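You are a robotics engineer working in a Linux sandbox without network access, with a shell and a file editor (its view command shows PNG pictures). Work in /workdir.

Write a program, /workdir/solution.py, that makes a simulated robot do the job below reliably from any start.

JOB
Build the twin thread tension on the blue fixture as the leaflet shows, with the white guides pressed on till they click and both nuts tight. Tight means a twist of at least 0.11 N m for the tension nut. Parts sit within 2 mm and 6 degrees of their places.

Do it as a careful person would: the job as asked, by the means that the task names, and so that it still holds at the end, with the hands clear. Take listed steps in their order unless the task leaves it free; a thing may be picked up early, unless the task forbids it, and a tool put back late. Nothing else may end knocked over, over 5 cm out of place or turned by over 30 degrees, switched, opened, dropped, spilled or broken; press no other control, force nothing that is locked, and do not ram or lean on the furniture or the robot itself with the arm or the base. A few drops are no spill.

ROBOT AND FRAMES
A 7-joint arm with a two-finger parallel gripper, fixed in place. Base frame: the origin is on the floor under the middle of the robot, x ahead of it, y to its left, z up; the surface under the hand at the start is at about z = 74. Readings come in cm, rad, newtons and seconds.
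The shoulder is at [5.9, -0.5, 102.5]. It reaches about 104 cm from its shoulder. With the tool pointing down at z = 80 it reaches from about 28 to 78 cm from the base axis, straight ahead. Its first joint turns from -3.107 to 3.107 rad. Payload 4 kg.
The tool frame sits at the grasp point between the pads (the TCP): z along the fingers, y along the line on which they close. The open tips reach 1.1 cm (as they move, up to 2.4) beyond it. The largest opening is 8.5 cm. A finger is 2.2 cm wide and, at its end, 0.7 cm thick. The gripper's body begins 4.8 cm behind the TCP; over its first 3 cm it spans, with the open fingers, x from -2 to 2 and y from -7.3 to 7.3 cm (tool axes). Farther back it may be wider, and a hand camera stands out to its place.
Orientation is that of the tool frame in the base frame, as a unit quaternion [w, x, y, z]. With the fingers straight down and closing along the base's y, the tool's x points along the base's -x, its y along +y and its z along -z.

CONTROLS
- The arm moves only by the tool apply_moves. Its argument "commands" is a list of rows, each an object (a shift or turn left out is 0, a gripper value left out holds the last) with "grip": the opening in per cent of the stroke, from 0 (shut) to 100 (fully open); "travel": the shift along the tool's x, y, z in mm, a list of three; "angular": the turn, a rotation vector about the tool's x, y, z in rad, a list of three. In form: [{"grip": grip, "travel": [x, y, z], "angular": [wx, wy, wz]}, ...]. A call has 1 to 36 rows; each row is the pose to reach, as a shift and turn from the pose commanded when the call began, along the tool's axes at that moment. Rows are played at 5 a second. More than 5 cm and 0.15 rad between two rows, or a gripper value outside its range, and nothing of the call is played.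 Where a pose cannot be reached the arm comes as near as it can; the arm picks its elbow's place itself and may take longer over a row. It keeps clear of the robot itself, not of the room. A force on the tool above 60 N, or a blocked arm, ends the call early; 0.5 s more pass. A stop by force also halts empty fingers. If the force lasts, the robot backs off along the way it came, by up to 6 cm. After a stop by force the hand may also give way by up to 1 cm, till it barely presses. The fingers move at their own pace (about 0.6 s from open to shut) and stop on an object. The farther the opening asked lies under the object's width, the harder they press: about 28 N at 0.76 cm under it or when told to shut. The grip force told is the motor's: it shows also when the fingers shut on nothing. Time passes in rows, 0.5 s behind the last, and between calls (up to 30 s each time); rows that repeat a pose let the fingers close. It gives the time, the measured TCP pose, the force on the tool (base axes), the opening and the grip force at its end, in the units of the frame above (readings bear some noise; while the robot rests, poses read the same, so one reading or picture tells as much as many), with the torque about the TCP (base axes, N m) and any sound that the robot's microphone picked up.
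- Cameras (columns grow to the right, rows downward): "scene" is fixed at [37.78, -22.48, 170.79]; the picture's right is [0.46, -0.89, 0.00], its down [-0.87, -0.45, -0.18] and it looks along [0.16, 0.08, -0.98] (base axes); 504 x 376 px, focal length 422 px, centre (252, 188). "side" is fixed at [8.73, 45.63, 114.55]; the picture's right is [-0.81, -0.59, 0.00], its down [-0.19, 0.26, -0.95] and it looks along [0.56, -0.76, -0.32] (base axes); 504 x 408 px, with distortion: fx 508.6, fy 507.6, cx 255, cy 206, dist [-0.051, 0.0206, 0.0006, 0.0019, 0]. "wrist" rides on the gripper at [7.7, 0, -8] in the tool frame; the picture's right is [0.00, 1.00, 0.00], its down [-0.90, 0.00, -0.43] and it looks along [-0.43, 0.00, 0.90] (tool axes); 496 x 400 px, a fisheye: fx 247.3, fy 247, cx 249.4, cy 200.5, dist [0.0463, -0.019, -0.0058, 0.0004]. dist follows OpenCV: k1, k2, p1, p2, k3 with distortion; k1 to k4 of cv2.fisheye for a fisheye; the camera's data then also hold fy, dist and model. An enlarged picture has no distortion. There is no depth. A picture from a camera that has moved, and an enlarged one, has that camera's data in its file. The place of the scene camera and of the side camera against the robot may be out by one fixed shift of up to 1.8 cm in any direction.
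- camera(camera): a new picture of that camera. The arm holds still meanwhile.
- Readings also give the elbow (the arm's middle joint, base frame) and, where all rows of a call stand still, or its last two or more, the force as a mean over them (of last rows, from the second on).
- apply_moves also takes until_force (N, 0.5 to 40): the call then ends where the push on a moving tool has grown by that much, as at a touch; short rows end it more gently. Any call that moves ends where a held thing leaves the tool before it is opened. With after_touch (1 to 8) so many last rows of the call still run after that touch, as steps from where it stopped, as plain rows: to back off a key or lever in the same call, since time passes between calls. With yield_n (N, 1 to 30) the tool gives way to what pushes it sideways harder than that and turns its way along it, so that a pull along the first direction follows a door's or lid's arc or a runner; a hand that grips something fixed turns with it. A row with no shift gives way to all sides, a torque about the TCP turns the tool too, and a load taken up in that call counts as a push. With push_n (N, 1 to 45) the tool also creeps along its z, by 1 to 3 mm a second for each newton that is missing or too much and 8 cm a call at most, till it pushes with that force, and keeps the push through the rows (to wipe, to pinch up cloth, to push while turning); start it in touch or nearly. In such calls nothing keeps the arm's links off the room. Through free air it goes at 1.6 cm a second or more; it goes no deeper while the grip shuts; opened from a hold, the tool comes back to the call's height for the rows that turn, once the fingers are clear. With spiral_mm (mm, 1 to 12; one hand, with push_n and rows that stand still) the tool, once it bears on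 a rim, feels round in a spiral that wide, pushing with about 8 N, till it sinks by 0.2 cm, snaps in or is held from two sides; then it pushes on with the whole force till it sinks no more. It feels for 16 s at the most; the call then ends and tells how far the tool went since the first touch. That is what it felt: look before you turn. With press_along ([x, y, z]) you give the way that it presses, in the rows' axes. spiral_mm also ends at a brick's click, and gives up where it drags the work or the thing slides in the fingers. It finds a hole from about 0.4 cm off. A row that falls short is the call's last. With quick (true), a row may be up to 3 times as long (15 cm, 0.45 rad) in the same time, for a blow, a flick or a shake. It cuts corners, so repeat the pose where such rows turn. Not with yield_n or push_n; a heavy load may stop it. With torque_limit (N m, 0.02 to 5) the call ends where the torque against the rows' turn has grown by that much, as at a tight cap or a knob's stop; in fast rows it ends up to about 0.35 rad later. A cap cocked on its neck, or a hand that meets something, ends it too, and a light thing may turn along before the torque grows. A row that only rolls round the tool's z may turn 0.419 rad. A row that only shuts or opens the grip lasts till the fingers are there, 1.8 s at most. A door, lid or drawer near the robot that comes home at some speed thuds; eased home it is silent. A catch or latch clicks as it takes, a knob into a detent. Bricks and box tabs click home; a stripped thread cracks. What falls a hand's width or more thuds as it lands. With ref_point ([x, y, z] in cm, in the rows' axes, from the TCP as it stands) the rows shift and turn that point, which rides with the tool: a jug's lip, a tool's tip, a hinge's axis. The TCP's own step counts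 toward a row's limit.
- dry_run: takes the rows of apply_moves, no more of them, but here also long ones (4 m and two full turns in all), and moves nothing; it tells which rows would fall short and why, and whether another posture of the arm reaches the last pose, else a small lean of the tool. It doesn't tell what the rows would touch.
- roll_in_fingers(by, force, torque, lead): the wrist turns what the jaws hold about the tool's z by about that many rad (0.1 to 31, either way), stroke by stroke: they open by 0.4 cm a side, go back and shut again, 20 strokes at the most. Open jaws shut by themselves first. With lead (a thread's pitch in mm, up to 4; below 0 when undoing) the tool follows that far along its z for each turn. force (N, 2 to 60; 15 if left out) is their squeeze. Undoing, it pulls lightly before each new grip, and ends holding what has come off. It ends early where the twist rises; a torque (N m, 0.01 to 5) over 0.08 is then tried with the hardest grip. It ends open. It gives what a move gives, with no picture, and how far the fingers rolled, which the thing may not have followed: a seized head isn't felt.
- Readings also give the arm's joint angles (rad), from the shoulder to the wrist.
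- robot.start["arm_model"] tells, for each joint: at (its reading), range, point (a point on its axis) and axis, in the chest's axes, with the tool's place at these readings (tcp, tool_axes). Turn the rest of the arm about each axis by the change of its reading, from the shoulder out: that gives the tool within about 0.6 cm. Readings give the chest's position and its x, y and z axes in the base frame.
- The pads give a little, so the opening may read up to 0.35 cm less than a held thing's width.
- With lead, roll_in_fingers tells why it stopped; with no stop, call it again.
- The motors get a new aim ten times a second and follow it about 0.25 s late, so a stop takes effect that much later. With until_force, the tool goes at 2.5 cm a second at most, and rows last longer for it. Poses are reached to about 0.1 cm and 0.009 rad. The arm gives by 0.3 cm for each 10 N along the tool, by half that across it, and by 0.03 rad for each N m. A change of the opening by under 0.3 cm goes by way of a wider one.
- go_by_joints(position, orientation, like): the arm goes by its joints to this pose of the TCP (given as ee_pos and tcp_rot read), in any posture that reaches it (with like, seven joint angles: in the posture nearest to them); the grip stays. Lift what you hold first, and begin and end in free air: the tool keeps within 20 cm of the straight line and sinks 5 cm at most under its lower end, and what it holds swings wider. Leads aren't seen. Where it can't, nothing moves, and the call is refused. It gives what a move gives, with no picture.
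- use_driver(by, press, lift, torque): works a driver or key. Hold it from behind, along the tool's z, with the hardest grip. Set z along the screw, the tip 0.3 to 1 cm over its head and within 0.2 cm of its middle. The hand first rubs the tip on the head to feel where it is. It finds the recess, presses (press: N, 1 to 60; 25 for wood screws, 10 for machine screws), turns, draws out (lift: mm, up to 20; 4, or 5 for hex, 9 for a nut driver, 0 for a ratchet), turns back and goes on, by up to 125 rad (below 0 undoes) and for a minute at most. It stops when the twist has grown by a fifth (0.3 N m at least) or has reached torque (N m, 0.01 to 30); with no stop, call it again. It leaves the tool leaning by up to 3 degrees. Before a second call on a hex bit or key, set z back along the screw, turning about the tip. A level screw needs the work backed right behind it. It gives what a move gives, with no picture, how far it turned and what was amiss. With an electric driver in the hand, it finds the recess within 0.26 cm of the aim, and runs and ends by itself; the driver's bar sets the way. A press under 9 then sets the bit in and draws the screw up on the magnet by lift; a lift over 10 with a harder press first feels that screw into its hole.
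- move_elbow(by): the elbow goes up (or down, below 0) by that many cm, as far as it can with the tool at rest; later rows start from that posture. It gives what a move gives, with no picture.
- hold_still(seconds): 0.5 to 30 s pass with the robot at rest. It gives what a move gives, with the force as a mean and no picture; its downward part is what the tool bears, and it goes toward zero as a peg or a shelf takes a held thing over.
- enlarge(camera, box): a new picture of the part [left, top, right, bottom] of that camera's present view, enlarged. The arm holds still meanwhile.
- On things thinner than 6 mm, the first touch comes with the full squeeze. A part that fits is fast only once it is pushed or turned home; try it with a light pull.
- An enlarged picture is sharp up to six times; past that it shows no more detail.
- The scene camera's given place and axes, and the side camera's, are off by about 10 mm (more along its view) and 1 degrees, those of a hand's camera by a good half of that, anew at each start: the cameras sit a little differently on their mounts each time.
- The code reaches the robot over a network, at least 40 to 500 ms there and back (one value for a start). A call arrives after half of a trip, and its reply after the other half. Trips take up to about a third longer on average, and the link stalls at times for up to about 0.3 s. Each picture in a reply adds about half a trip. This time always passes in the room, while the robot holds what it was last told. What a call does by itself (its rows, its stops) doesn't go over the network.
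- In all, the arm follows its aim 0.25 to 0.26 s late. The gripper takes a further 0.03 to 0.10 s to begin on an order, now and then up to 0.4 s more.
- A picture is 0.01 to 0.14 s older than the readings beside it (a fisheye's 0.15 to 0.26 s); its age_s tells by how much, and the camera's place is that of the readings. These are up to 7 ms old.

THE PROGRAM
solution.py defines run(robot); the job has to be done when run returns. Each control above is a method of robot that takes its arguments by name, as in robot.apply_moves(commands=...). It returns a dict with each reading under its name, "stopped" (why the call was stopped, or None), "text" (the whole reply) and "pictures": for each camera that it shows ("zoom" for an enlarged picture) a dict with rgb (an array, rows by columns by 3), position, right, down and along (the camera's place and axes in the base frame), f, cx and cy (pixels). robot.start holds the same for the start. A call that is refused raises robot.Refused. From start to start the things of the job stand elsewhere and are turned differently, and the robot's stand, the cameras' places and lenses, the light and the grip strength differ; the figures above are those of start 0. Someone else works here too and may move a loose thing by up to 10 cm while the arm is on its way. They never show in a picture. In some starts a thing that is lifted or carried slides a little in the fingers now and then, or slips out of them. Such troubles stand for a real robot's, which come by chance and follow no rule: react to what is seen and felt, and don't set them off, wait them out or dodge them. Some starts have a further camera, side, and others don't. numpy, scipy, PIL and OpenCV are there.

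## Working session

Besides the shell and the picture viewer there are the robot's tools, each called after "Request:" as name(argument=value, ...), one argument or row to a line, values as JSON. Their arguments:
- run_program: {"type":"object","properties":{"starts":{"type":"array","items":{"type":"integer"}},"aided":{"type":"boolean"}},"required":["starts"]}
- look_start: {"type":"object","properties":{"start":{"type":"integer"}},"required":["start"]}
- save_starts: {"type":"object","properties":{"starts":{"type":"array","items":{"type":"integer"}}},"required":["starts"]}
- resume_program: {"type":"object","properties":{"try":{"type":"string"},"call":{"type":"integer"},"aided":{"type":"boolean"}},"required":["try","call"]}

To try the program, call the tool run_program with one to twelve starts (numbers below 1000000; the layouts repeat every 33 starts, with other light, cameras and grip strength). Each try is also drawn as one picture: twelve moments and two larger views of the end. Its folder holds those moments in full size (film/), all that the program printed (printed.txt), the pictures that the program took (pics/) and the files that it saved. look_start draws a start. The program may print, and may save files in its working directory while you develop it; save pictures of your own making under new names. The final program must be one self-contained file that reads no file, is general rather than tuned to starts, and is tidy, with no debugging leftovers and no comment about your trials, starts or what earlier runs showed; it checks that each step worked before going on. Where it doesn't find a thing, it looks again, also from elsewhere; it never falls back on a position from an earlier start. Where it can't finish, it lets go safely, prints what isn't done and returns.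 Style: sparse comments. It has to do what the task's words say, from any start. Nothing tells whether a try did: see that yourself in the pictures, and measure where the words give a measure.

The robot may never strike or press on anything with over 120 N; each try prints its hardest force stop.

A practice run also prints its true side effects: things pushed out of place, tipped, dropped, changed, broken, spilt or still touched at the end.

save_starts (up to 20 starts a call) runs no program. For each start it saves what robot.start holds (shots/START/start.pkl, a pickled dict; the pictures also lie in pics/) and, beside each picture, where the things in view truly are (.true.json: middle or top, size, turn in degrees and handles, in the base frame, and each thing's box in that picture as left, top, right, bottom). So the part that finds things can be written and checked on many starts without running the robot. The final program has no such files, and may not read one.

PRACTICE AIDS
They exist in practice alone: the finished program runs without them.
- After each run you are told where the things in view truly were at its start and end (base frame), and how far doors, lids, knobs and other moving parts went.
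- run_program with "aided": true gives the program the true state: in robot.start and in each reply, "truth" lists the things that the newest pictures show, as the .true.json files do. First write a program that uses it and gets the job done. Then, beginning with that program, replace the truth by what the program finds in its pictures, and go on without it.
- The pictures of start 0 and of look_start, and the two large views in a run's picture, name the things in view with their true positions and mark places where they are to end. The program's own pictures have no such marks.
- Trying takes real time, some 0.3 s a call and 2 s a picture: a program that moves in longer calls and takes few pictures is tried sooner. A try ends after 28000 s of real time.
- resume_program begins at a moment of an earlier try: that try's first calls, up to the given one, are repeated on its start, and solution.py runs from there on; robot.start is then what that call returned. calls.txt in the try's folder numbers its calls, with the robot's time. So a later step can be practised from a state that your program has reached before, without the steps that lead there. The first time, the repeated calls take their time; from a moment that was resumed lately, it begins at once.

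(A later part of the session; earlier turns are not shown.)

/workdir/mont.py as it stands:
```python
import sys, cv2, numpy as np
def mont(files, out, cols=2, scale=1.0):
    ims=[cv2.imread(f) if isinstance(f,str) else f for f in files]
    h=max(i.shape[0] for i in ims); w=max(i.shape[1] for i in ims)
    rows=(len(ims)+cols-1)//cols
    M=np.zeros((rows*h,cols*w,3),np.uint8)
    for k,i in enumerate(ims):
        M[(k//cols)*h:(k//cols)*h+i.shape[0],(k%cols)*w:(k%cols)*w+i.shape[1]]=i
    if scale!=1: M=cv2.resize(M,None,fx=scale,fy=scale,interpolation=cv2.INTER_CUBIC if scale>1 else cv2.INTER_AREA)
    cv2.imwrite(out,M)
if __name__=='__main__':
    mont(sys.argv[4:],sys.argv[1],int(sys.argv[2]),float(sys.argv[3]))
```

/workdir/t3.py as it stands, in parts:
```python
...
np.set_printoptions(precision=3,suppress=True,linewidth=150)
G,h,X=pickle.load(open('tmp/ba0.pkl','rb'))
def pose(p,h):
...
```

View /workdir/tmp/a.png

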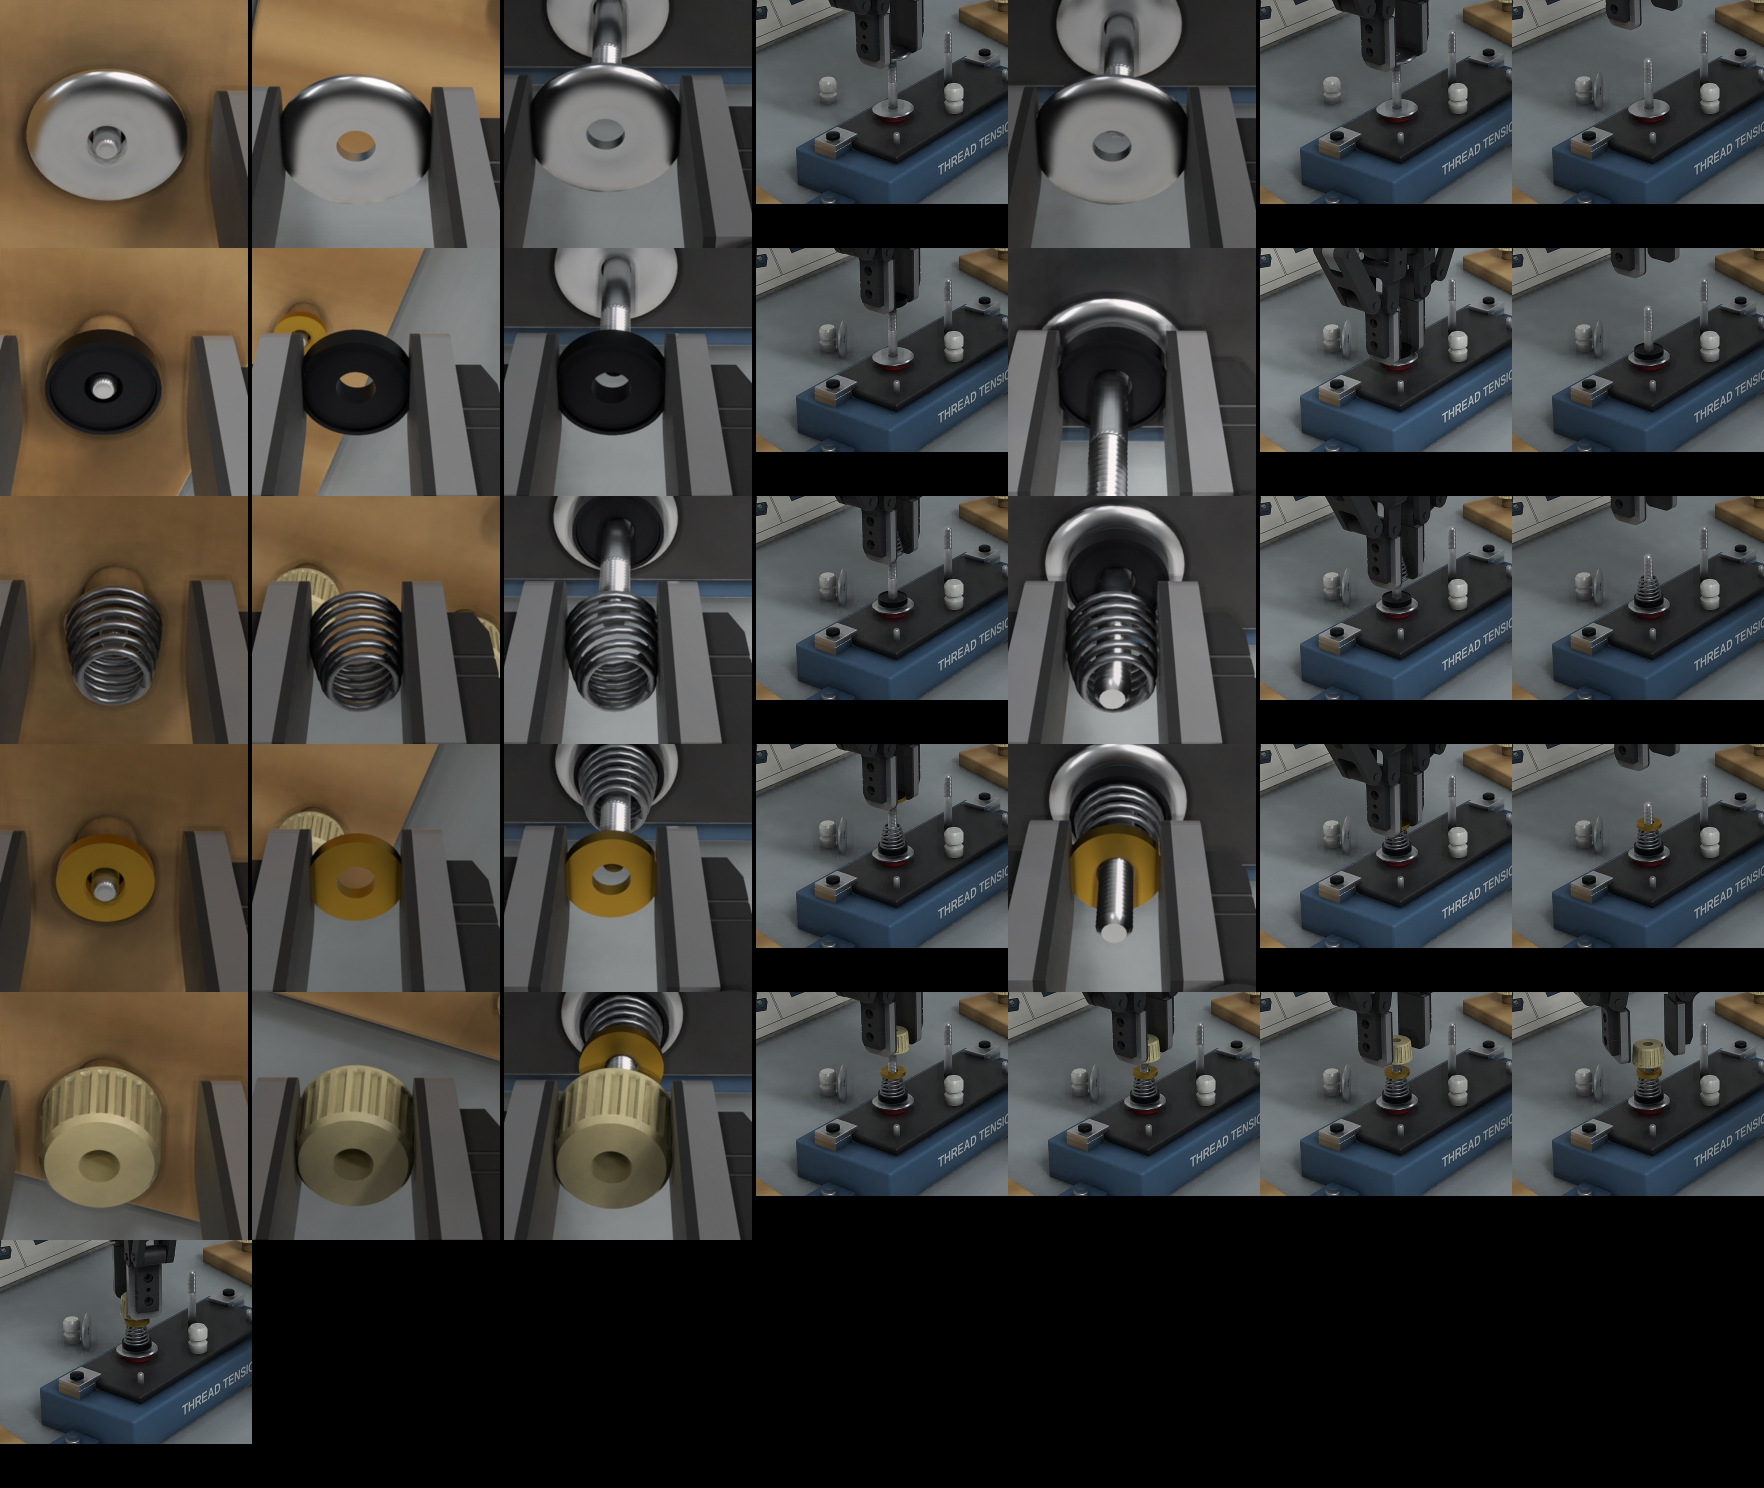

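```bash
cd /workdir; mkdir -p src; cat > src/10_view.py <<'EOF'
"""Builds the twin thread tension. Lengths are in cm, angles in rad."""
import cv2
import numpy as np
from scipy.optimize import least_squares
from scipy.spatial.transform import Rotation

UP = np.array([0.0, 0.0, 1.0])


def turn(axis, angle):
    return Rotation.from_euler(axis, angle).as_matrix()


def pointing_down(yaw=0.0, lean=0.0):
    """Tool axes with the camera towards the robot; lean tips the fingers away from the camera."""
    return turn('z', yaw) @ turn('y', -lean) @ np.diag([-1.0, 1.0, -1.0])


def unit(v):
    return v / np.maximum(np.linalg.norm(v, axis=-1, keepdims=True), 1e-12)


def wrap(angle):
    return (angle + np.pi) % (2 * np.pi) - np.pi


def at_height(point, z):
    return np.array([point[0], point[1], z], float)


class View:
    """A picture with its camera; mount is the hand camera's correction (shift, turn)."""

    def __init__(self, picture, mount=None):
        self.rgb = np.ascontiguousarray(picture['rgb'][..., :3]).astype(np.float32)
        axes = np.array([picture['right'], picture['down'], picture['along']], float).T
        self.given = np.array(picture['position'], float), Rotation.from_matrix(axes).as_matrix()
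        self.focal = np.array([picture['f'], picture.get('fy', picture['f'])], float)
        self.centre = np.array([picture['cx'], picture['cy']], float) - 0.5
        self.fisheye = picture['dist'] if picture.get('model') == 'fisheye' else None
        self.remount(np.zeros(6) if mount is None else mount)

    def remount(self, mount):
        position, axes = self.given
        self.position = position + axes @ mount[:3]
        self.axes = axes @ Rotation.from_rotvec(mount[3:6]).as_matrix()
        return self

    def project(self, points):
        c = (np.asarray(points, float) - self.position) @ self.axes
        if self.fisheye is None:
            return c[..., :2] / np.maximum(c[..., 2:], 1e-3) * self.focal + self.centre
        off = np.maximum(np.linalg.norm(c[..., :2], axis=-1, keepdims=True), 1e-9)
        angle = np.minimum(np.arctan2(off, c[..., 2:]), 1.5)
        bent = angle * np.polyval(np.r_[self.fisheye[::-1], 1.0], angle ** 2)
        return c[..., :2] / off * bent * self.focal + self.centre

    def inside(self, uv, margin=1.0):
        h, w = self.rgb.shape[:2]
        ok = (uv[..., 0] > margin) & (uv[..., 0] < w - 1 - margin)
        ok &= (uv[..., 1] > margin) & (uv[..., 1] < h - 1 - margin)
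        if self.fisheye is not None:
            ok &= np.linalg.norm(uv - self.centre, axis=-1) < 1.02 * self.focal[0]
        return ok

    def colours(self, points):
        uv = self.project(points)
        return sample(self.rgb, uv), self.inside(uv)


def sample(image, uv):
    flat = uv.reshape(-1, 2).astype(np.float32)
    count = len(flat)
    flat = np.pad(flat, ((0, -count % 512), (0, 0))).reshape(-1, 512, 2)
    got = cv2.remap(image, flat, None, cv2.INTER_LINEAR, borderMode=cv2.BORDER_REPLICATE)
    return got.reshape(-1, *image.shape[2:])[:count].reshape(uv.shape[:-1] + image.shape[2:])


class Plan:
    """A level grid of points: rows run along x, columns along y."""

    def __init__(self, centre, half, step, yaw=0.0):
        self.centre, self.step, self.axes = np.array(centre, float), step, turn('z', yaw)
        self.half = np.round(np.broadcast_to(half, 2) / step).astype(int)
        self.shape = tuple(2 * self.half + 1)
        self.points = self.point(np.moveaxis(np.indices(self.shape), 0, -1))

    def point(self, cell):
        return self.centre + (np.asarray(cell) - self.half) * self.step @ self.axes[:, :2].T

    def cell(self, point):
        return (np.asarray(point) - self.centre) @ self.axes[:, :2] / self.step + self.half
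EOF
cat > t4.py <<'EOF'
import pickle
exec(open('src/10_view.py').read())
from mont import mont
import json,glob
G,_,_=pickle.load(open('tmp/ba0.pkl','rb'))
h=np.array([.3535,-.301,.4415,-.0021,.0017,-.0018])
def load(f):
    p=json.load(open(f.replace('.png','.json'))); p['rgb']=cv2.imread(f)[:,:,::-1]; return p
def grid(im,pl):
    im=im.astype(np.uint8)[:,:,::-1].copy()
    n=int(round(1/pl.step))
    im[pl.half[0]%n::n,pl.half[1]%n::n]=(0,0,255); im[pl.half[0]%n+1::n,pl.half[1]%n::n]=(0,0,255)
    cv2.circle(im,(int(pl.half[1]),int(pl.half[0])),4,(0,255,0))
    return im
ims=[]
v=View(load('runs/003_start0/pics/005_zoom.png'),h)
for z in (77.4,77.0):
    pl=Plan([55.795,-15.0,z],[5.5,12],.025,-0.0035); ims.append(grid(v.colours(pl.points)[0],pl))
pl=Plan([55.795,-15.0,74.5],[5.5,12],.025,-0.0035); ims.append(grid(v.colours(pl.points)[0],pl))
v=View(G[7][0],h)
pl=Plan([55.795,-15.0,78.0],[5.5,12],.025,-0.0035); ims.append(grid(v.colours(pl.points)[0],pl))
v=View(load('runs/003_start0/pics/022_zoom.png'),h)
pl=Plan([64.9,5.4,75.4],[9.5,10],.04,np.radians(-14)); ims.append(grid(v.colours(pl.points)[0],pl))
v=View(load('runs/003_start0/pics/029_zoom.png'),h)
pl=Plan([58.2,-40.8,75.4],[9.5,10],.04,np.radians(-19)); ims.append(grid(v.colours(pl.points)[0],pl))
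mont(ims,'tmp/a.png',2,.9)
EOF
python3 t4.py
```

```text
(no output)
```

View /workdir/tmp/a.png

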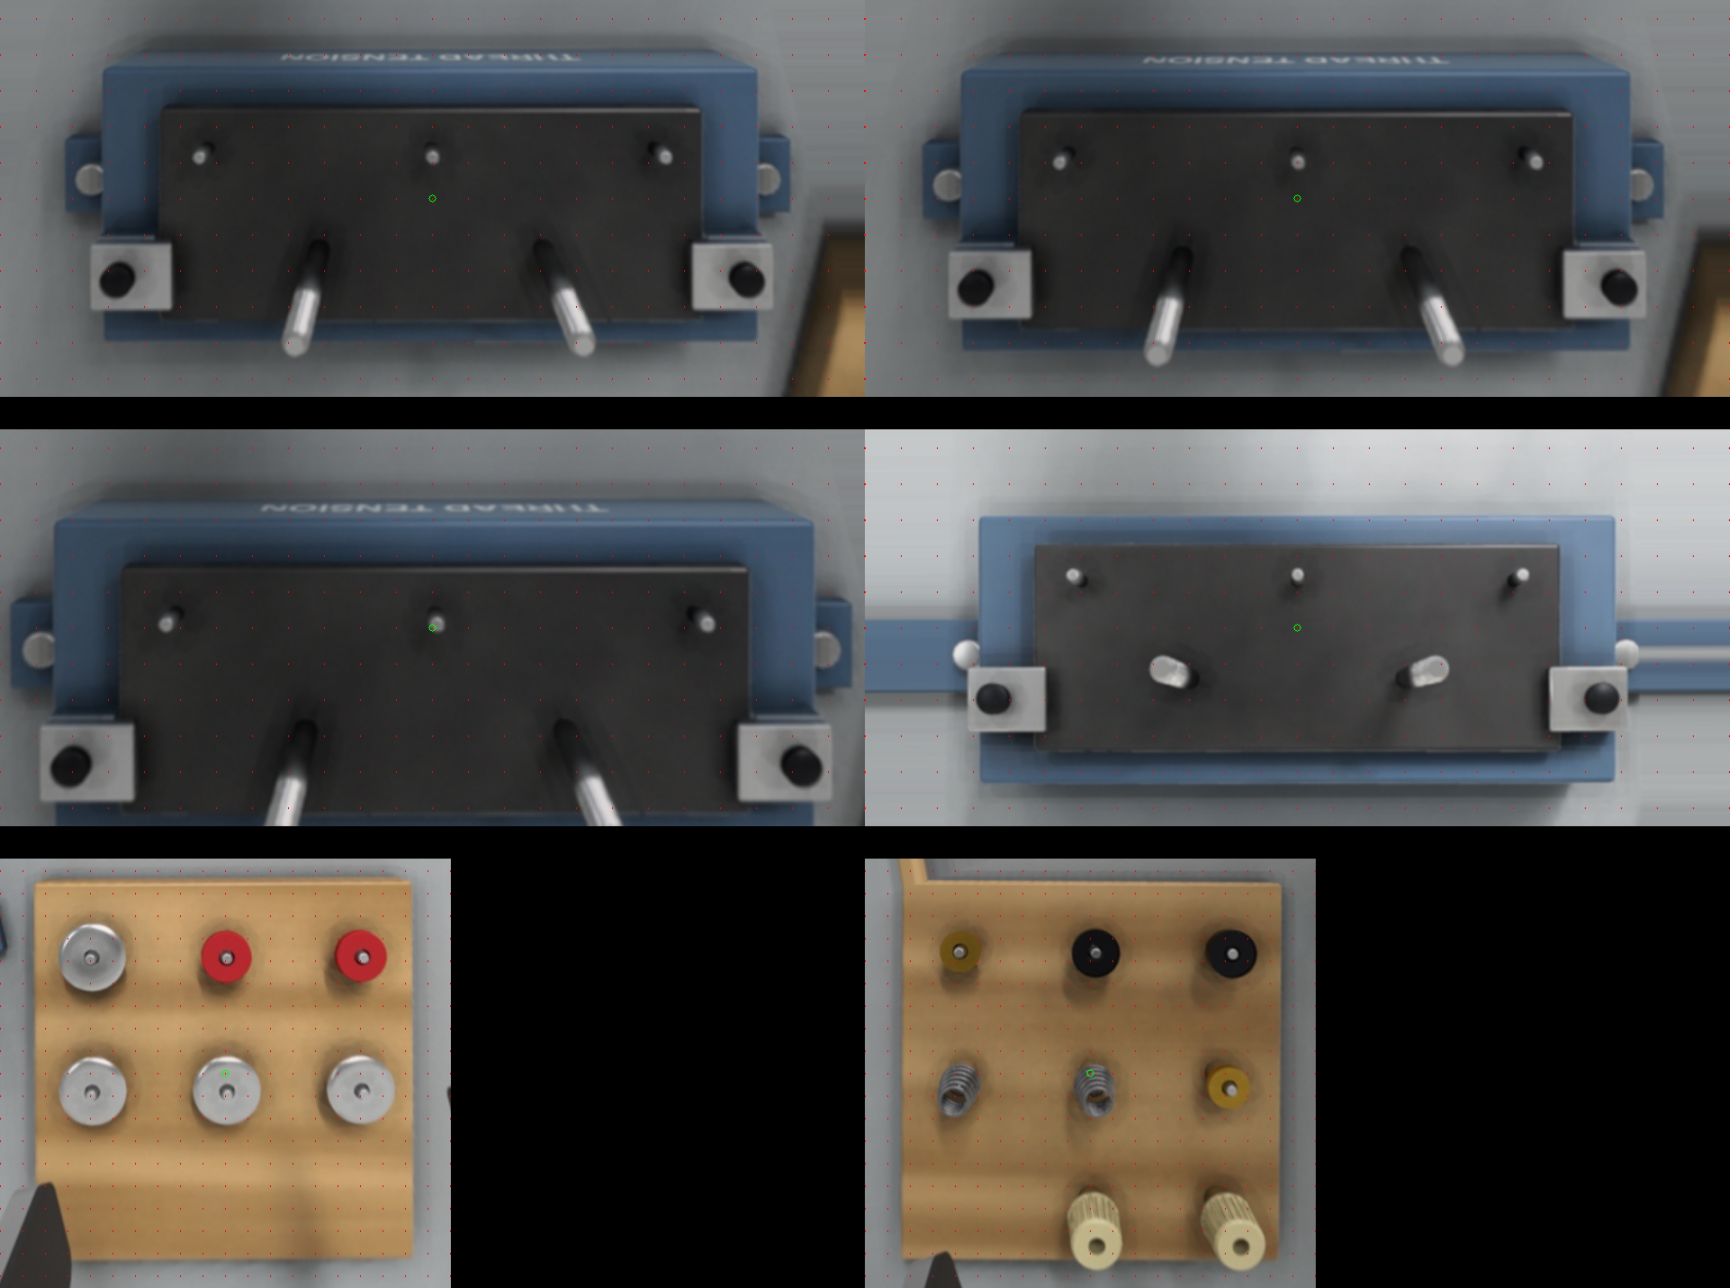

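```bash
cd /workdir; cat > src/20_arm.py <<'EOF'


class Trouble(Exception):
    """A step did not work."""


class Slipped(Trouble):
    """The part has left the fingers."""


class Arm:
    """Moves the tool to poses in the base frame and takes the hand camera's pictures."""

    def __init__(self, robot):
        self.robot = robot
        self.mount = np.zeros(6)
        self.note(robot.start)
        self.first_view = View(robot.start['pictures']['wrist'])
        self.lens = self.first_view.focal, self.first_view.centre, self.first_view.fisheye
        position, axes = self.first_view.given
        self.camera = self.axes.T @ (position - self.position), self.axes.T @ axes
        self.side = -1.0 if self.reply['joint angles'][6] > 0 else 1.0
        self.shoulder = np.array(robot.start['chest position']) + robot.start['arm_model']['point'][0]

    def note(self, reply):
        self.reply = reply
        self.position = np.array(reply['ee_pos'], float)
        self.axes = Rotation.from_quat(np.roll(reply['tcp_rot'], -1)).as_matrix()
        self.width = reply['grip_width']
        self.force = np.array(reply.get('mean force', reply['ft_force']), float)
        self.stopped = reply['stopped'] or ''
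        return reply

    def bearing(self, point):
        return np.arctan2(point[1] - self.shoulder[1], point[0] - self.shoulder[0])

    def easy_yaw(self, point):
        """A yaw that keeps the last joint off its limit and the camera on the robot's side."""
        return self.bearing(point) + 0.4 * self.side

    def row(self, position, axes, width):
        row = {'travel': (10 * self.axes.T @ (position - self.position)).tolist(),
               'angular': Rotation.from_matrix(self.axes.T @ axes).as_rotvec().tolist()}
        if width is not None:
            row['grip'] = float(np.clip(width / STROKE * 100, 0, 100))
        return row

    def rows(self, legs, width, step):
        rows, here, facing = [], self.position, self.axes
        for position, axes in legs:
            position, axes = np.asarray(position, float), facing if axes is None else axes
            swing = Rotation.from_matrix(facing.T @ axes).as_rotvec()
            count = int(max(np.linalg.norm(position - here) / step, np.linalg.norm(swing) / 0.13)) + 1
            for share in np.arange(1, count + 1) / count:
                rows.append((here + share * (position - here), facing @ Rotation.from_rotvec(share * swing).as_matrix()))
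            here, facing = position, axes
        return rows

    def follow(self, legs, width=None, step=3.5, hold=0, **options):
        """Runs through (position, axes) legs; axes of None keep the orientation."""
        poses = self.rows(legs, width, step)
        poses += poses[-1:] * hold
        for first in range(0, len(poses), 36):
            self.note(self.robot.apply_moves(commands=[self.row(*pose, width) for pose in poses[first:first + 36]], **options))
            if self.stopped:
                break
        return self.reply

    def move(self, position, axes=None, **options):
        return self.follow([(position, axes)], **options)

    def look(self):
        return View(self.robot.camera(camera='wrist')['pictures']['wrist'], self.mount)

    def zoom(self, point, radius):
        """An enlarged picture that shows a ball of this radius round the point."""
        guess = self.first_view
        guess = View.__new__(View)
        guess.focal, guess.centre, guess.fisheye = self.lens
        guess.given = self.position + self.axes @ self.camera[0], self.axes @ self.camera[1]
        guess.remount(self.mount)
        ring = radius * np.array([[1, 0], [0, 1], [-1, 0], [0, -1]]) @ guess.axes[:, :2].T
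        uv = guess.project(point + ring)
        middle, half = uv.mean(0), max(np.ptp(uv, axis=0).max() / 2, 36)
        size = np.array(self.first_view.rgb.shape[1::-1])
        box = np.r_[np.clip(middle - half, 0, size - 40), np.clip(middle + half, 40, size)]
        return View(self.robot.enlarge(camera='wrist', box=[int(v) for v in box])['pictures']['zoom'], self.mount)
EOF
cat > src/15_const.py <<'EOF'


TABLE = 74.0
STROKE = 8.5
TIP = 2.44
PLATE = 3.4
EOF
cat > src/30_find.py <<'EOF'


def tints(rgb, valid):
    """Log brightness, blueness and redness against the table, which fills most of a wide view."""
    logs = np.log(rgb + 8.0)
    light = logs.mean(-1)
    plain = valid & (light > np.percentile(light[valid], 45))
    logs = logs - np.median(logs[plain], axis=0)
    return logs.mean(-1), logs[..., 2] - logs[..., 0], logs[..., 0] - logs[..., 1]


def match(layers, plan, template, yaws):
    """Best (score, place, yaw) of a template, a function of local x and y that weighs each layer."""
    reach = int(12.5 / plan.step)
    cells = np.moveaxis(np.mgrid[-reach:reach + 1, -reach:reach + 1], 0, -1) * plan.step
    best = (-np.inf, None, None)
    for yaw in yaws:
        local = cells @ (plan.axes.T @ turn('z', yaw))[:2, :2]
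        score = sum(cv2.filter2D(layer.astype(np.float32), -1, weights.astype(np.float32), borderType=cv2.BORDER_CONSTANT)
                    for layer, weights in zip(layers, template(local[..., 0], local[..., 1])))
        cell = np.unravel_index(score.argmax(), score.shape)
        if score[cell] > best[0]:
            best = score[cell], plan.point(cell), yaw
    return best


def share(mask):
    return mask / mask.sum()


def fixture_template(x, y):
    plate = (abs(x) < 3.0) & (abs(y) < 7.5)
    block = (abs(x) < 4.2) & (abs(y) < 9.3)
    around = (abs(x) < 7.0) & (abs(y) < 11.0) & ~block
    return share(block & ~plate) - 0.5 * share(plate) - 0.5 * share(around), share(plate) - share(around)


def find_fixture(view, table):
    plan = Plan(at_height(view.position + [12, 0, 0], table + PLATE - 0.3), (38, 58), 0.3)
    rgb, valid = view.colours(plan.points)
    light, blue, _ = tints(rgb, valid)
    layers = np.clip((blue - 0.15) / 0.25, 0, 1) * valid, np.clip((-light - 0.3) / 0.4, 0, 1) * valid * 0.5
    return match(layers, plan, fixture_template, np.radians(np.arange(-88, 92, 4)))
EOF
cat > t5.py <<'EOF'
import pickle,glob,time
for f in sorted(glob.glob('src/[123]*.py')): exec(open(f).read())
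from mont import mont
ims=[]
for i in range(12):
    s=pickle.load(open(f'shots/{i}/start.pkl','rb'))
    v=View(s['pictures']['wrist']); t=time.time(); r=find_fixture(v,74); print(i,r[0].round(2),r[1].round(1),np.degrees(r[2]).round(),round(time.time()-t,2))
    pl=Plan(r[1],(7,13),.08,r[2]); ims.append(v.colours(pl.points)[0].astype(np.uint8)[:,:,::-1])
mont(ims,'tmp/a.png',4,1)
EOF
python3 t5.py
```

```text
0 0.84 [ 56.  -15.7  77.1] 0.0 0.93
1 0.88 [ 57.  -10.1  77.1] 0.0 0.79
2 0.88 [61.2 -9.  77.1] 0.0 0.81
3 0.61 [ 55.7 -20.1  77.1] 4.0 0.81
4 0.76 [55.  -3.  77.1] 0.0 0.75
5 0.85 [56.3 -9.2 77.1] 0.0 0.72
6 0.9 [ 60.9 -15.3  77.1] 0.0 0.77
7 0.91 [ 55.5 -19.3  77.1] 0.0 0.82
8 0.92 [54.7  0.6 77.1] 0.0 1.01
9 0.96 [55.7 -4.2 77.1] 0.0 0.81
10 0.97 [ 55.7 -10.2  77.1] 0.0 0.86
11 0.67 [ 55.9 -14.8  77.1] 0.0 0.75
```

View /workdir/tmp/a.png

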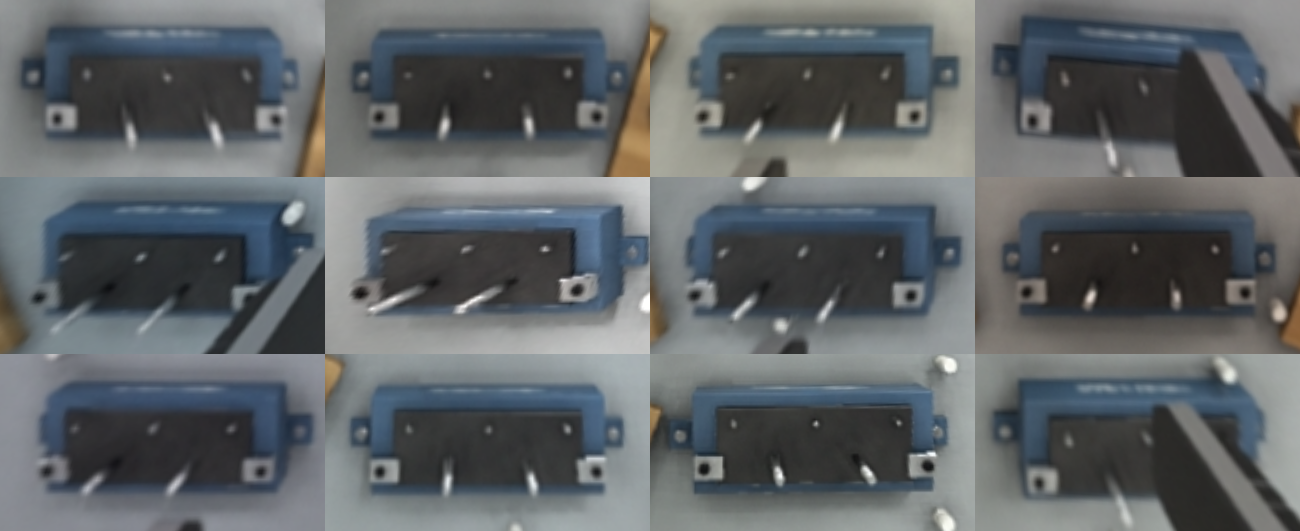

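```bash
cd /workdir; cat > dbg.py <<'EOF'


import pickle, time, traceback
np.set_printoptions(precision=2, suppress=True, linewidth=170)
LOG = []
class Logged:
    def __init__(self, robot):
        self._r, self.start, self.Refused = robot, robot.start, robot.Refused
        LOG.append(('start', {}, self._strip(robot.start)))
    def _strip(self, r):
        d = {a: b for a, b in r.items() if a != 'pictures'}
        d['pictures'] = {c: {a: b for a, b in p.items() if a != 'rgb'} for c, p in r.get('pictures', {}).items()}
        return d
    def __getattr__(self, name):
        f = getattr(self._r, name)
        def g(**k):
            r = f(**k)
            LOG.append((name, k, self._strip(r)))
            return r
        return g
def mark(*a):
    LOG.append(('mark', a, {}))
_run = run
def run(robot):
    try:
        _run(Logged(robot))
    finally:
        pickle.dump(LOG, open('log.pkl', 'wb'))
EOF
cat > exp.py <<'EOF'
def run(robot):
    a=Arm(robot)
    _,F,yaw=find_fixture(a.first_view,74)
    ey=a.easy_yaw(F); R=pointing_down(ey)
    P=at_height(F-2*turn('z',ey)[:,0],103)
    q=np.roll(Rotation.from_matrix(R).as_quat(),1)
    try:
        r=a.note(robot.go_by_joints(position=P.tolist(),orientation=q.tolist(),like=[a.bearing(P),.5,0,1.4,0,1.25,-a.side*2.74]))
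    except robot.Refused as e: print('refused',e); a.move(P,R)
    print(robot.start['joint angles'],a.reply['joint angles'],a.reply['time_s'],a.position-P)
    v=a.look(); _,F,yaw=find_fixture(v,74); mark('F',F,yaw); a.zoom(F,12)
    for dy in (24,-24):
        C=F+[2,dy,0]; ey=a.easy_yaw(C)
        a.move(at_height(C-2*turn('z',ey)[:,0],103),pointing_down(ey)); print(a.reply['joint angles'],a.stopped)
        a.look(); a.zoom(at_height(C,76),14)
    C=at_height(F,79.5); ey=a.easy_yaw(F)
    for y,lean in ((ey+1.0*a.side,0),(ey+.5*a.side,.45),(ey,-.35),(ey-.4*a.side,0),(ey,0)):
        R=pointing_down(y,lean)
        a.move(C-R@[1.0,0,9.5],R,hold=1); print(a.reply['joint angles'],a.stopped,a.reply['time_s'])
        mark('cal'); a.zoom(C,8.5)
    rng=np.random.default_rng(1)
    f=lambda e:'(%4.1f %4.1f %4.1f)'%tuple(e*10)
    variant=int(abs(robot.start['ee_pos'][0])*100)
    T0=at_height(F,89)
    def rel(d,**k): a.note(robot.apply_moves(commands=[a.row(a.position+d,a.axes,None)]*k.pop('n',1),**k))
    if variant in (4339,4338):
        for ax in range(3):
            p=a.position; out=[]
            for j in range(10):
                rel(np.eye(3)[ax]*.03*(1 if j<5 else -1)); out.append(f(a.position-p))
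            print('steps',' '.join(out))
    elif variant in (4745,4744):
        for k in range(5):
            T=T0+rng.uniform(-2,2,3); a.move(T); out=[]
            for j in range(6):
                e=a.position-T; out.append(f(e)); rel(-e*.5)
            print('half',' '.join(out))
    elif variant in (4482,4481):
        for k in range(5):
            T=T0+rng.uniform(-2,2,3); a.move(T); out=[]
            for j in range(6):
                e=a.position-T; out.append(f(e)); rel(-e,until_force=5)
            print('slow',' '.join(out))
    else:
        for name,k in (('plain',{}),('force',dict(until_force=5)),('yield',dict(yield_n=2))):
            out=[]
            for j in range(8):
                if j%4==0: a.move(T0+rng.uniform(-1,1,3)); rel(np.array([0,0,-.2]))
                p=a.position; rel(np.array([0,0,-.4]),**k); out.append(f(a.position-p))
            print(name,' '.join(out))
EOF
cat src/[123]*.py exp.py dbg.py > solution.py
```

```text
(no output)
```

Request:
run_program(
  starts=[2,5,9,11],
  aided=true,
)

```text
start 2: the program ran to its end; ended at 46 s after 49 calls; force stops 0; side effects: none; picture: runs/009_start2/film.png
truly, at the start (base frame, cm): felt washer middle [56.7, 14.0, 76.6], turned -96.0 degrees; felt washer middle [57.3, 19.6, 76.6], turned -96.0 degrees; tension disc middle [61.6, 7.8, 76.6], turned -96.0 degrees; tension disc middle [62.2, 13.4, 76.6], turned -96.0 degrees; tension disc middle [62.8, 19.0, 76.6], turned -96.0 degrees; tension disc middle [56.1, 8.5, 76.6], turned -96.0 degrees; spring cup middle [56.3, -32.4, 76.6], turned -119.0 degrees; spring cup middle [59.0, -27.5, 76.6], turned -119.0 degrees; tension spring middle [58.5, -40.0, 77.1], turned -119.0 degrees; tension spring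 middle [61.2, -35.1, 77.1], turned -119.0 degrees; stop washer middle [63.9, -30.2, 76.5], turned -119.0 degrees; stop washer middle [53.6, -37.3, 76.5], turned -119.0 degrees; thread guide middle [84.1, 16.2, 74.9], turned 73.0 degrees; thread guide middle [62.7, 26.5, 74.9], turned -5.0 degrees; thread guide middle [79.8, 5.0, 74.9], turned -126.0 degrees; tension nut middle [66.1, -37.8, 77.1], turned -119.0 degrees
truly, at the end (base frame, cm): felt washer middle [56.7, 14.0, 76.6], turned -96.0 degrees; felt washer middle [57.3, 19.6, 76.6], turned -96.0 degrees; tension disc middle [61.6, 7.8, 76.6], turned -96.0 degrees; tension disc middle [62.2, 13.4, 76.6], turned -96.0 degrees; tension disc middle [62.8, 19.0, 76.6], turned -96.0 degrees; tension disc middle [56.1, 8.5, 76.6], turned -96.0 degrees; spring cup middle [56.3, -32.4, 76.6], turned -119.0 degrees; spring cup middle [59.0, -27.5, 76.6], turned -119.0 degrees; tension spring middle [58.5, -40.0, 77.1], turned -119.0 degrees; tension spring middle [61.2, -35.1, 77.1], turned -119.0 degrees; stop washer middle [63.9, -30.2, 76.5], turned -119.0 degrees; stop washer middle [53.6, -37.3, 76.5], turned -119.0 degrees; thread guide middle [84.1, 16.2, 74.9], turned 73.0 degrees; thread guide middle [62.7, 26.5, 74.9], turned -5.0 degrees; thread guide middle [79.8, 5.0, 74.9], turned -126.0 degrees; tension nut middle [66.1, -37.8, 77.1], turned -119.0 degrees
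[-0.745, 0.476, -1.456, 1.438, 0.475, 1.635, 2.478] [-0.278, 0.59, -0.246, 1.114, 0.134, 1.45, 2.635] 4.8 [ 0.05  0.   -0.01]
[0.103, 0.709, -0.356, 0.916, 0.23, 1.553, 2.595] 
[-0.557, 0.96, -0.161, 0.394, 0.127, 1.792, 2.707] 
[-0.206, 0.744, -0.028, 1.265, 0.026, 1.136, 1.74]  14.2
[0.18, 0.611, 0.126, 1.682, 0.517, 0.724, 1.613]  16.2
[-0.314, 1.204, -0.335, 0.41, 0.18, 1.869, 2.731]  18.8
[-0.384, 0.799, -0.414, 1.23, 0.318, 1.175, 2.922]  20.8
[-0.346, 0.791, -0.323, 1.227, 0.248, 1.164, 2.585]  22.5
steps (-0.1  0.0 -0.2) ( 1.0  0.3 -1.3) ( 1.0  0.2  0.0) ( 1.0  0.2  0.0) ( 1.8  0.8 -0.2) ( 1.6  1.8 -1.4) ( 1.9  0.6 -0.6) ( 1.0  0.4 -1.2) ( 0.4  0.3 -1.0) ( 0.3  0.4 -0.9)
steps ( 0.0  0.0 -0.1) ( 0.0 -0.1  0.0) (-0.4  1.6  0.9) (-0.4  1.5  0.9) (-0.4  1.5  0.9) (-0.4  1.5  0.9) (-0.4  1.5  0.9) (-0.4  1.5  0.9) (-0.4  1.5  0.9) ( 0.1 -0.1  1.0)
steps (-1.1  0.0  0.1) (-1.3  0.0  1.0) (-1.2  0.0  1.1) (-1.2  0.0  1.0) (-0.2  0.2  1.0) (-0.2  0.2  0.9) (-0.1  0.0  0.2) (-0.2  0.0  0.0) (-0.2  0.0  0.1) (-0.3  0.0  0.0)

start 5: the program ran to its end; ended at 49 s after 54 calls; force stops 0; side effects: none; picture: runs/009_start5/film.png
truly, at the start (base frame, cm): felt washer middle [58.7, 14.0, 76.6], turned -90.0 degrees; felt washer middle [58.7, 19.6, 76.6], turned -90.0 degrees; tension disc middle [64.3, 8.4, 76.6], turned -90.0 degrees; tension disc middle [64.3, 14.0, 76.6], turned -90.0 degrees; tension disc middle [64.3, 19.6, 76.6], turned -90.0 degrees; tension disc middle [58.7, 8.4, 76.6], turned -90.0 degrees; spring cup middle [56.4, -39.1, 76.6], turned -75.0 degrees; spring cup middle [55.0, -33.7, 76.6], turned -75.0 degrees; tension spring middle [63.3, -43.1, 77.1], turned -75.0 degrees; tension spring middle [61.8, -37.7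, 77.1], turned -75.0 degrees; stop washer middle [60.4, -32.3, 76.5], turned -75.0 degrees; stop washer middle [57.8, -44.5, 76.5], turned -75.0 degrees; thread guide middle [60.3, 2.6, 74.9], turned -51.0 degrees; thread guide middle [56.7, 26.1, 74.9], turned 25.0 degrees; thread guide middle [69.6, 0.8, 74.9], turned -5.0 degrees; tension nut middle [67.2, -36.3, 77.1], turned -75.0 degrees
truly, at the end (base frame, cm): felt washer middle [58.7, 14.0, 76.6], turned -90.0 degrees; felt washer middle [58.7, 19.6, 76.6], turned -90.0 degrees; tension disc middle [64.3, 8.4, 76.6], turned -90.0 degrees; tension disc middle [64.3, 14.0, 76.6], turned -90.0 degrees; tension disc middle [64.3, 19.6, 76.6], turned -90.0 degrees; tension disc middle [58.7, 8.4, 76.6], turned -90.0 degrees; spring cup middle [56.4, -39.1, 76.6], turned -75.0 degrees; spring cup middle [55.0, -33.7, 76.6], turned -75.0 degrees; tension spring middle [63.3, -43.1, 77.1], turned -75.0 degrees; tension spring middle [61.8, -37.7, 77.1], turned -75.0 degrees; stop washer middle [60.4, -32.3, 76.5], turned -75.0 degrees; stop washer middle [57.8, -44.5, 76.5], turned -75.0 degrees; thread guide middle [60.3, 2.6, 74.9], turned -51.0 degrees; thread guide middle [56.7, 26.1, 74.9], turned 25.0 degrees; thread guide middle [69.6, 0.8, 74.9], turned -5.0 degrees; tension nut middle [67.2, -36.3, 77.1], turned -75.0 degrees
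[0.347, 0.478, -0.365, 1.293, 0.168, 1.398, 2.44] [-0.225, 0.461, -0.091, 1.311, 0.042, 1.375, 2.695] 3.2 [-0.05 -0.06  0.02]
[0.145, 0.532, -0.23, 1.211, 0.122, 1.405, 2.634] 
[-0.557, 0.77, 0.049, 0.745, -0.037, 1.628, 2.751] 
[-0.108, 0.627, 0.166, 1.524, -0.112, 1.002, 1.843]  13.3
[0.33, 0.532, 0.339, 1.859, 0.412, 0.628, 1.67]  15.4
[-0.382, 0.988, -0.244, 0.883, 0.073, 1.613, 2.738]  18.6
[-0.429, 0.677, -0.386, 1.466, 0.276, 1.049, 2.925]  20.4
[-0.384, 0.665, -0.286, 1.463, 0.204, 1.044, 2.587]  22.1
half (-1.4 -1.3  1.8) (-0.6 -0.4 -0.4) (-0.1  0.4 -0.4) (-0.1  0.3 -0.6) (-0.1  0.3 -0.5) (-0.7  1.1 -1.7)
half (-1.3 -1.1 -0.3) ( 0.4 -0.8 -0.1) ( 0.1  0.6  0.8) (-0.1  0.6 -0.2) (-0.1  0.6 -0.0) ( 0.8 -0.2  1.1)
half ( 0.3  0.2  0.1) ( 0.3  0.0 -0.1) ( 0.3  0.0 -0.1) (-0.4  0.7 -0.2) (-1.0 -0.3  0.0) (-0.9 -0.2  0.2)
half (-0.6  0.1  0.6) (-0.1  0.2  0.5) (-0.3  0.2 -1.0) ( 1.1  0.2 -0.0) ( 0.8 -0.1 -0.0) (-0.7 -1.0 -0.3)
half ( 0.4  0.1  0.2) (-1.5  0.3  1.1) (-0.6 -0.7 -0.2) (-0.7 -0.6 -0.2) ( 0.5  0.6  0.3) (-0.3 -0.5 -0.1)

start 9: the program ran to its end; ended at 61 s after 54 calls; force stops 0; side effects: none; picture: runs/009_start9/film.png
truly, at the start (base frame, cm): felt washer middle [58.9, 19.4, 76.6], turned -88.0 degrees; felt washer middle [58.7, 25.0, 76.6], turned -88.0 degrees; tension disc middle [64.7, 14.0, 76.6], turned -88.0 degrees; tension disc middle [64.5, 19.6, 76.6], turned -88.0 degrees; tension disc middle [64.3, 25.2, 76.6], turned -88.0 degrees; tension disc middle [59.1, 13.8, 76.6], turned -88.0 degrees; spring cup middle [49.1, -26.0, 76.6], turned -118.0 degrees; spring cup middle [51.7, -21.1, 76.6], turned -118.0 degrees; tension spring middle [51.4, -33.6, 77.1], turned -118.0 degrees; tension spring middle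 [54.0, -28.6, 77.1], turned -118.0 degrees; stop washer middle [56.6, -23.7, 76.5], turned -118.0 degrees; stop washer middle [46.5, -31.0, 76.5], turned -118.0 degrees; thread guide middle [76.2, 27.9, 74.9], turned -110.0 degrees; thread guide middle [64.9, -2.6, 74.9], turned -36.0 degrees; thread guide middle [53.0, 12.0, 74.9], turned 120.0 degrees; tension nut middle [59.0, -31.2, 77.1], turned -118.0 degrees
truly, at the end (base frame, cm): felt washer middle [58.9, 19.4, 76.6], turned -88.0 degrees; felt washer middle [58.7, 25.0, 76.6], turned -88.0 degrees; tension disc middle [64.7, 14.0, 76.6], turned -88.0 degrees; tension disc middle [64.5, 19.6, 76.6], turned -88.0 degrees; tension disc middle [64.3, 25.2, 76.6], turned -88.0 degrees; tension disc middle [59.1, 13.8, 76.6], turned -88.0 degrees; spring cup middle [49.1, -26.0, 76.6], turned -118.0 degrees; spring cup middle [51.7, -21.1, 76.6], turned -118.0 degrees; tension spring middle [51.4, -33.6, 77.1], turned -118.0 degrees; tension spring middle [54.0, -28.6, 77.1], turned -118.0 degrees; stop washer middle [56.6, -23.7, 76.5], turned -118.0 degrees; stop washer middle [46.5, -31.0, 76.5], turned -118.0 degrees; thread guide middle [76.2, 27.9, 74.9], turned -110.0 degrees; thread guide middle [64.9, -2.6, 74.9], turned -36.0 degrees; thread guide middle [53.0, 12.0, 74.9], turned 120.0 degrees; tension nut middle [59.0, -31.2, 77.1], turned -118.0 degrees
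[2.051, -0.723, 1.395, 1.573, 0.716, 1.684, 2.525] [-0.131, 0.435, -0.096, 1.356, 0.042, 1.36, 2.695] 7.4 [-0.01  0.02  0.  ]
[0.243, 0.607, -0.258, 1.087, 0.154, 1.464, 2.625] 
[-0.478, 0.675, 0.017, 0.951, -0.019, 1.515, 2.744] 
[-0.028, 0.613, 0.131, 1.536, -0.087, 1.002, 1.836]  18.8
[0.443, 0.515, 0.297, 1.874, 0.457, 0.639, 1.613]  21.2
[-0.281, 0.979, -0.283, 0.909, 0.105, 1.595, 2.726]  24.1
[-0.304, 0.672, -0.375, 1.473, 0.267, 1.052, 2.936]  26.3
[-0.258, 0.658, -0.279, 1.475, 0.194, 1.042, 2.594]  28.3
slow (-0.8 -0.8 -1.3) (-0.9  0.7 -0.6) ( 0.5 -0.0  0.9) ( 0.7 -0.0 -0.4) ( 0.5 -0.1  0.9) (-0.9  0.4 -0.1)
slow ( 0.7 -0.5  0.6) (-0.1 -1.8 -0.6) (-0.0  0.6  0.7) (-0.0  0.4  0.7) (-0.1  0.5 -1.8) (-0.0  0.5  1.1)
slow (-0.8  0.3 -0.8) ( 1.0 -0.3  0.7) (-0.0  0.7  0.1) ( 0.2  0.6  0.2) ( 0.6 -0.5  0.4) (-0.1  0.6 -0.1)
slow ( 0.5 -0.6  0.3) (-0.0  0.8 -0.1) ( 0.1  0.6  0.2) ( 0.6 -0.7  0.1) (-0.0  0.4 -0.1) (-0.5  0.4  1.1)
slow ( 0.7 -0.2  0.3) (-0.9 -1.0 -1.0) ( 0.0  0.7  0.6) (-0.2  0.5  0.4) ( 0.3 -0.5 -0.7) (-0.7 -0.8  0.3)

start 11: the program ran to its end; ended at 64 s after 55 calls; force stops 0; side effects: none; picture: runs/009_start11/film.png
truly, at the start (base frame, cm): felt washer middle [49.3, 13.5, 76.6], turned -83.0 degrees; felt washer middle [48.6, 19.0, 76.6], turned -83.0 degrees; tension disc middle [55.6, 8.6, 76.6], turned -83.0 degrees; tension disc middle [54.9, 14.2, 76.6], turned -83.0 degrees; tension disc middle [54.1, 19.7, 76.6], turned -83.0 degrees; tension disc middle [50.0, 7.9, 76.6], turned -83.0 degrees; spring cup middle [54.3, -39.4, 76.6], turned -116.0 degrees; spring cup middle [56.7, -34.3, 76.6], turned -116.0 degrees; tension spring middle [56.8, -46.9, 77.1], turned -116.0 degrees; tension spring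 middle [59.3, -41.8, 77.1], turned -116.0 degrees; stop washer middle [61.8, -36.8, 76.5], turned -116.0 degrees; stop washer middle [51.8, -44.4, 76.5], turned -116.0 degrees; thread guide middle [51.1, -7.2, 74.9], turned 78.0 degrees; thread guide middle [61.4, 21.3, 76.3], turned 85.0 degrees; thread guide middle [66.4, -16.3, 74.9], turned 95.0 degrees; tension nut middle [64.3, -44.3, 77.1], turned -116.0 degrees
truly, at the end (base frame, cm): felt washer middle [49.3, 13.5, 76.6], turned -83.0 degrees; felt washer middle [48.6, 19.0, 76.6], turned -83.0 degrees; tension disc middle [55.6, 8.6, 76.6], turned -83.0 degrees; tension disc middle [54.9, 14.2, 76.6], turned -83.0 degrees; tension disc middle [54.1, 19.7, 76.6], turned -83.0 degrees; tension disc middle [50.0, 7.9, 76.6], turned -83.0 degrees; spring cup middle [54.3, -39.4, 76.6], turned -116.0 degrees; spring cup middle [56.7, -34.3, 76.6], turned -116.0 degrees; tension spring middle [56.8, -46.9, 77.1], turned -116.0 degrees; tension spring middle [59.3, -41.8, 77.1], turned -116.0 degrees; stop washer middle [61.8, -36.8, 76.5], turned -116.0 degrees; stop washer middle [51.8, -44.4, 76.5], turned -116.0 degrees; thread guide middle [51.1, -7.2, 74.9], turned 78.0 degrees; thread guide middle [61.4, 21.3, 76.3], turned 85.0 degrees; thread guide middle [66.4, -16.3, 74.9], turned 95.0 degrees; tension nut middle [64.3, -44.3, 77.1], turned -116.0 degrees
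[-0.81, 0.284, 0.003, 1.606, -0.002, 1.251, -2.328] [-0.278, 0.476, 0.049, 1.285, -0.023, 1.381, -2.707] 3.2 [ 0.04  0.04 -0.01]
[0.108, 0.518, -0.103, 1.216, 0.054, 1.408, -2.768] 
[-0.606, 0.885, 0.155, 0.539, -0.122, 1.728, -2.677] 
[-0.358, 0.674, -0.173, 1.429, 0.124, 1.049, -1.861]  16.4
[-0.819, 0.583, -0.356, 1.787, -0.365, 0.649, -1.702]  19.0
[-0.138, 1.021, 0.157, 0.78, -0.01, 1.67, -2.775]  22.1
[-0.089, 0.686, 0.328, 1.415, -0.234, 1.082, -2.958]  24.6
[-0.138, 0.677, 0.234, 1.415, -0.169, 1.066, -2.611]  26.9
plain (-0.1 -0.3 -3.1) ( 0.1  0.2 -4.4) ( 0.1  1.0 -4.4) ( 0.2  0.1 -4.0) ( 0.2  0.0 -4.6) ( 0.1 -0.1 -3.7) ( 0.2 -0.1 -3.5) ( 0.0  0.3 -4.2)
force (-0.2  0.2 -4.2) ( 0.7 -0.5 -4.2) ( 0.5 -0.1 -3.6) (-1.2  0.1 -4.9) (-0.6  0.3 -4.0) ( 0.6 -0.1 -4.0) ( 0.2 -0.1 -3.7) (-0.1 -0.1 -4.3)
yield ( 0.6 -0.1 -3.1) ( 0.0  0.0 -4.4) (-0.2  0.1 -4.1) ( 0.4 -0.2 -3.8) ( 0.0  0.0 -4.2) ( 0.2  0.8 -4.0) ( 0.5 -0.6 -3.4) (-0.3 -0.1 -4.6)
```

```bash
cd /workdir; ls -la --time-style=full-iso runs | tail -4; df -h . | tail -1
```

```text
drwxr-xr-x  4 agent agent 4096 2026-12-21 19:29:21.918653513 +0000 009_start11
drwxr-xr-x  4 agent agent 4096 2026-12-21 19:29:00.130652762 +0000 009_start2
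drwxr-xr-x  4 agent agent 4096 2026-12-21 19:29:06.894652995 +0000 009_start5
drwxr-xr-x  4 agent agent 4096 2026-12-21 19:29:20.218653455 +0000 009_start9
/dev/vda        252G  1.6G   80G   2% /
```

```bash
cd /workdir; cat > tl.py <<'EOF'
import pickle,glob,json,time,sys,os
for f in sorted(glob.glob('src/[1-5]*.py')): exec(open(f).read())
from mont import mont
np.set_printoptions(precision=3,suppress=True,linewidth=170)
def loadrun(d):
    L=pickle.load(open(d+'/log.pkl','rb'))
    files=[f for f in sorted(glob.glob(d+'/pics/*.png'),key=lambda f:(int(os.path.basename(f).split('_')[0]),f))]
    first=[f for f in files if os.path.basename(f).startswith('000_')]; rest=[f for f in files if f not in first]
    k=0
    for name,a,r in L:
        for c,p in r.get('pictures',{}).items():
            if name=='start': p['file']=d+f'/pics/000_{c}.png'
            else: p['file']=rest[k]; k+=1
    return L
def V(p,m=None):
    q=dict(p); q['rgb']=cv2.imread(p['file'])[:,:,::-1]; return View(q,m)
def pics(L): return [p for n,a,r in L[1:] for p in r.get('pictures',{}).values()]
def bgr(im): return np.ascontiguousarray(np.clip(im,0,255).astype(np.uint8)[:,:,::-1])
EOF
python3 - <<'EOF'
exec(open('/workdir/tl.py').read())
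ims=[]
for s in (2,5,9,11):
    P=pics(loadrun(f'runs/009_start{s}'))
    ims+=[cv2.imread(p['file']) for p in P[:6]]
mont(ims,'tmp/a.png',6,.64)
EOF
```

```text
(no output)
```

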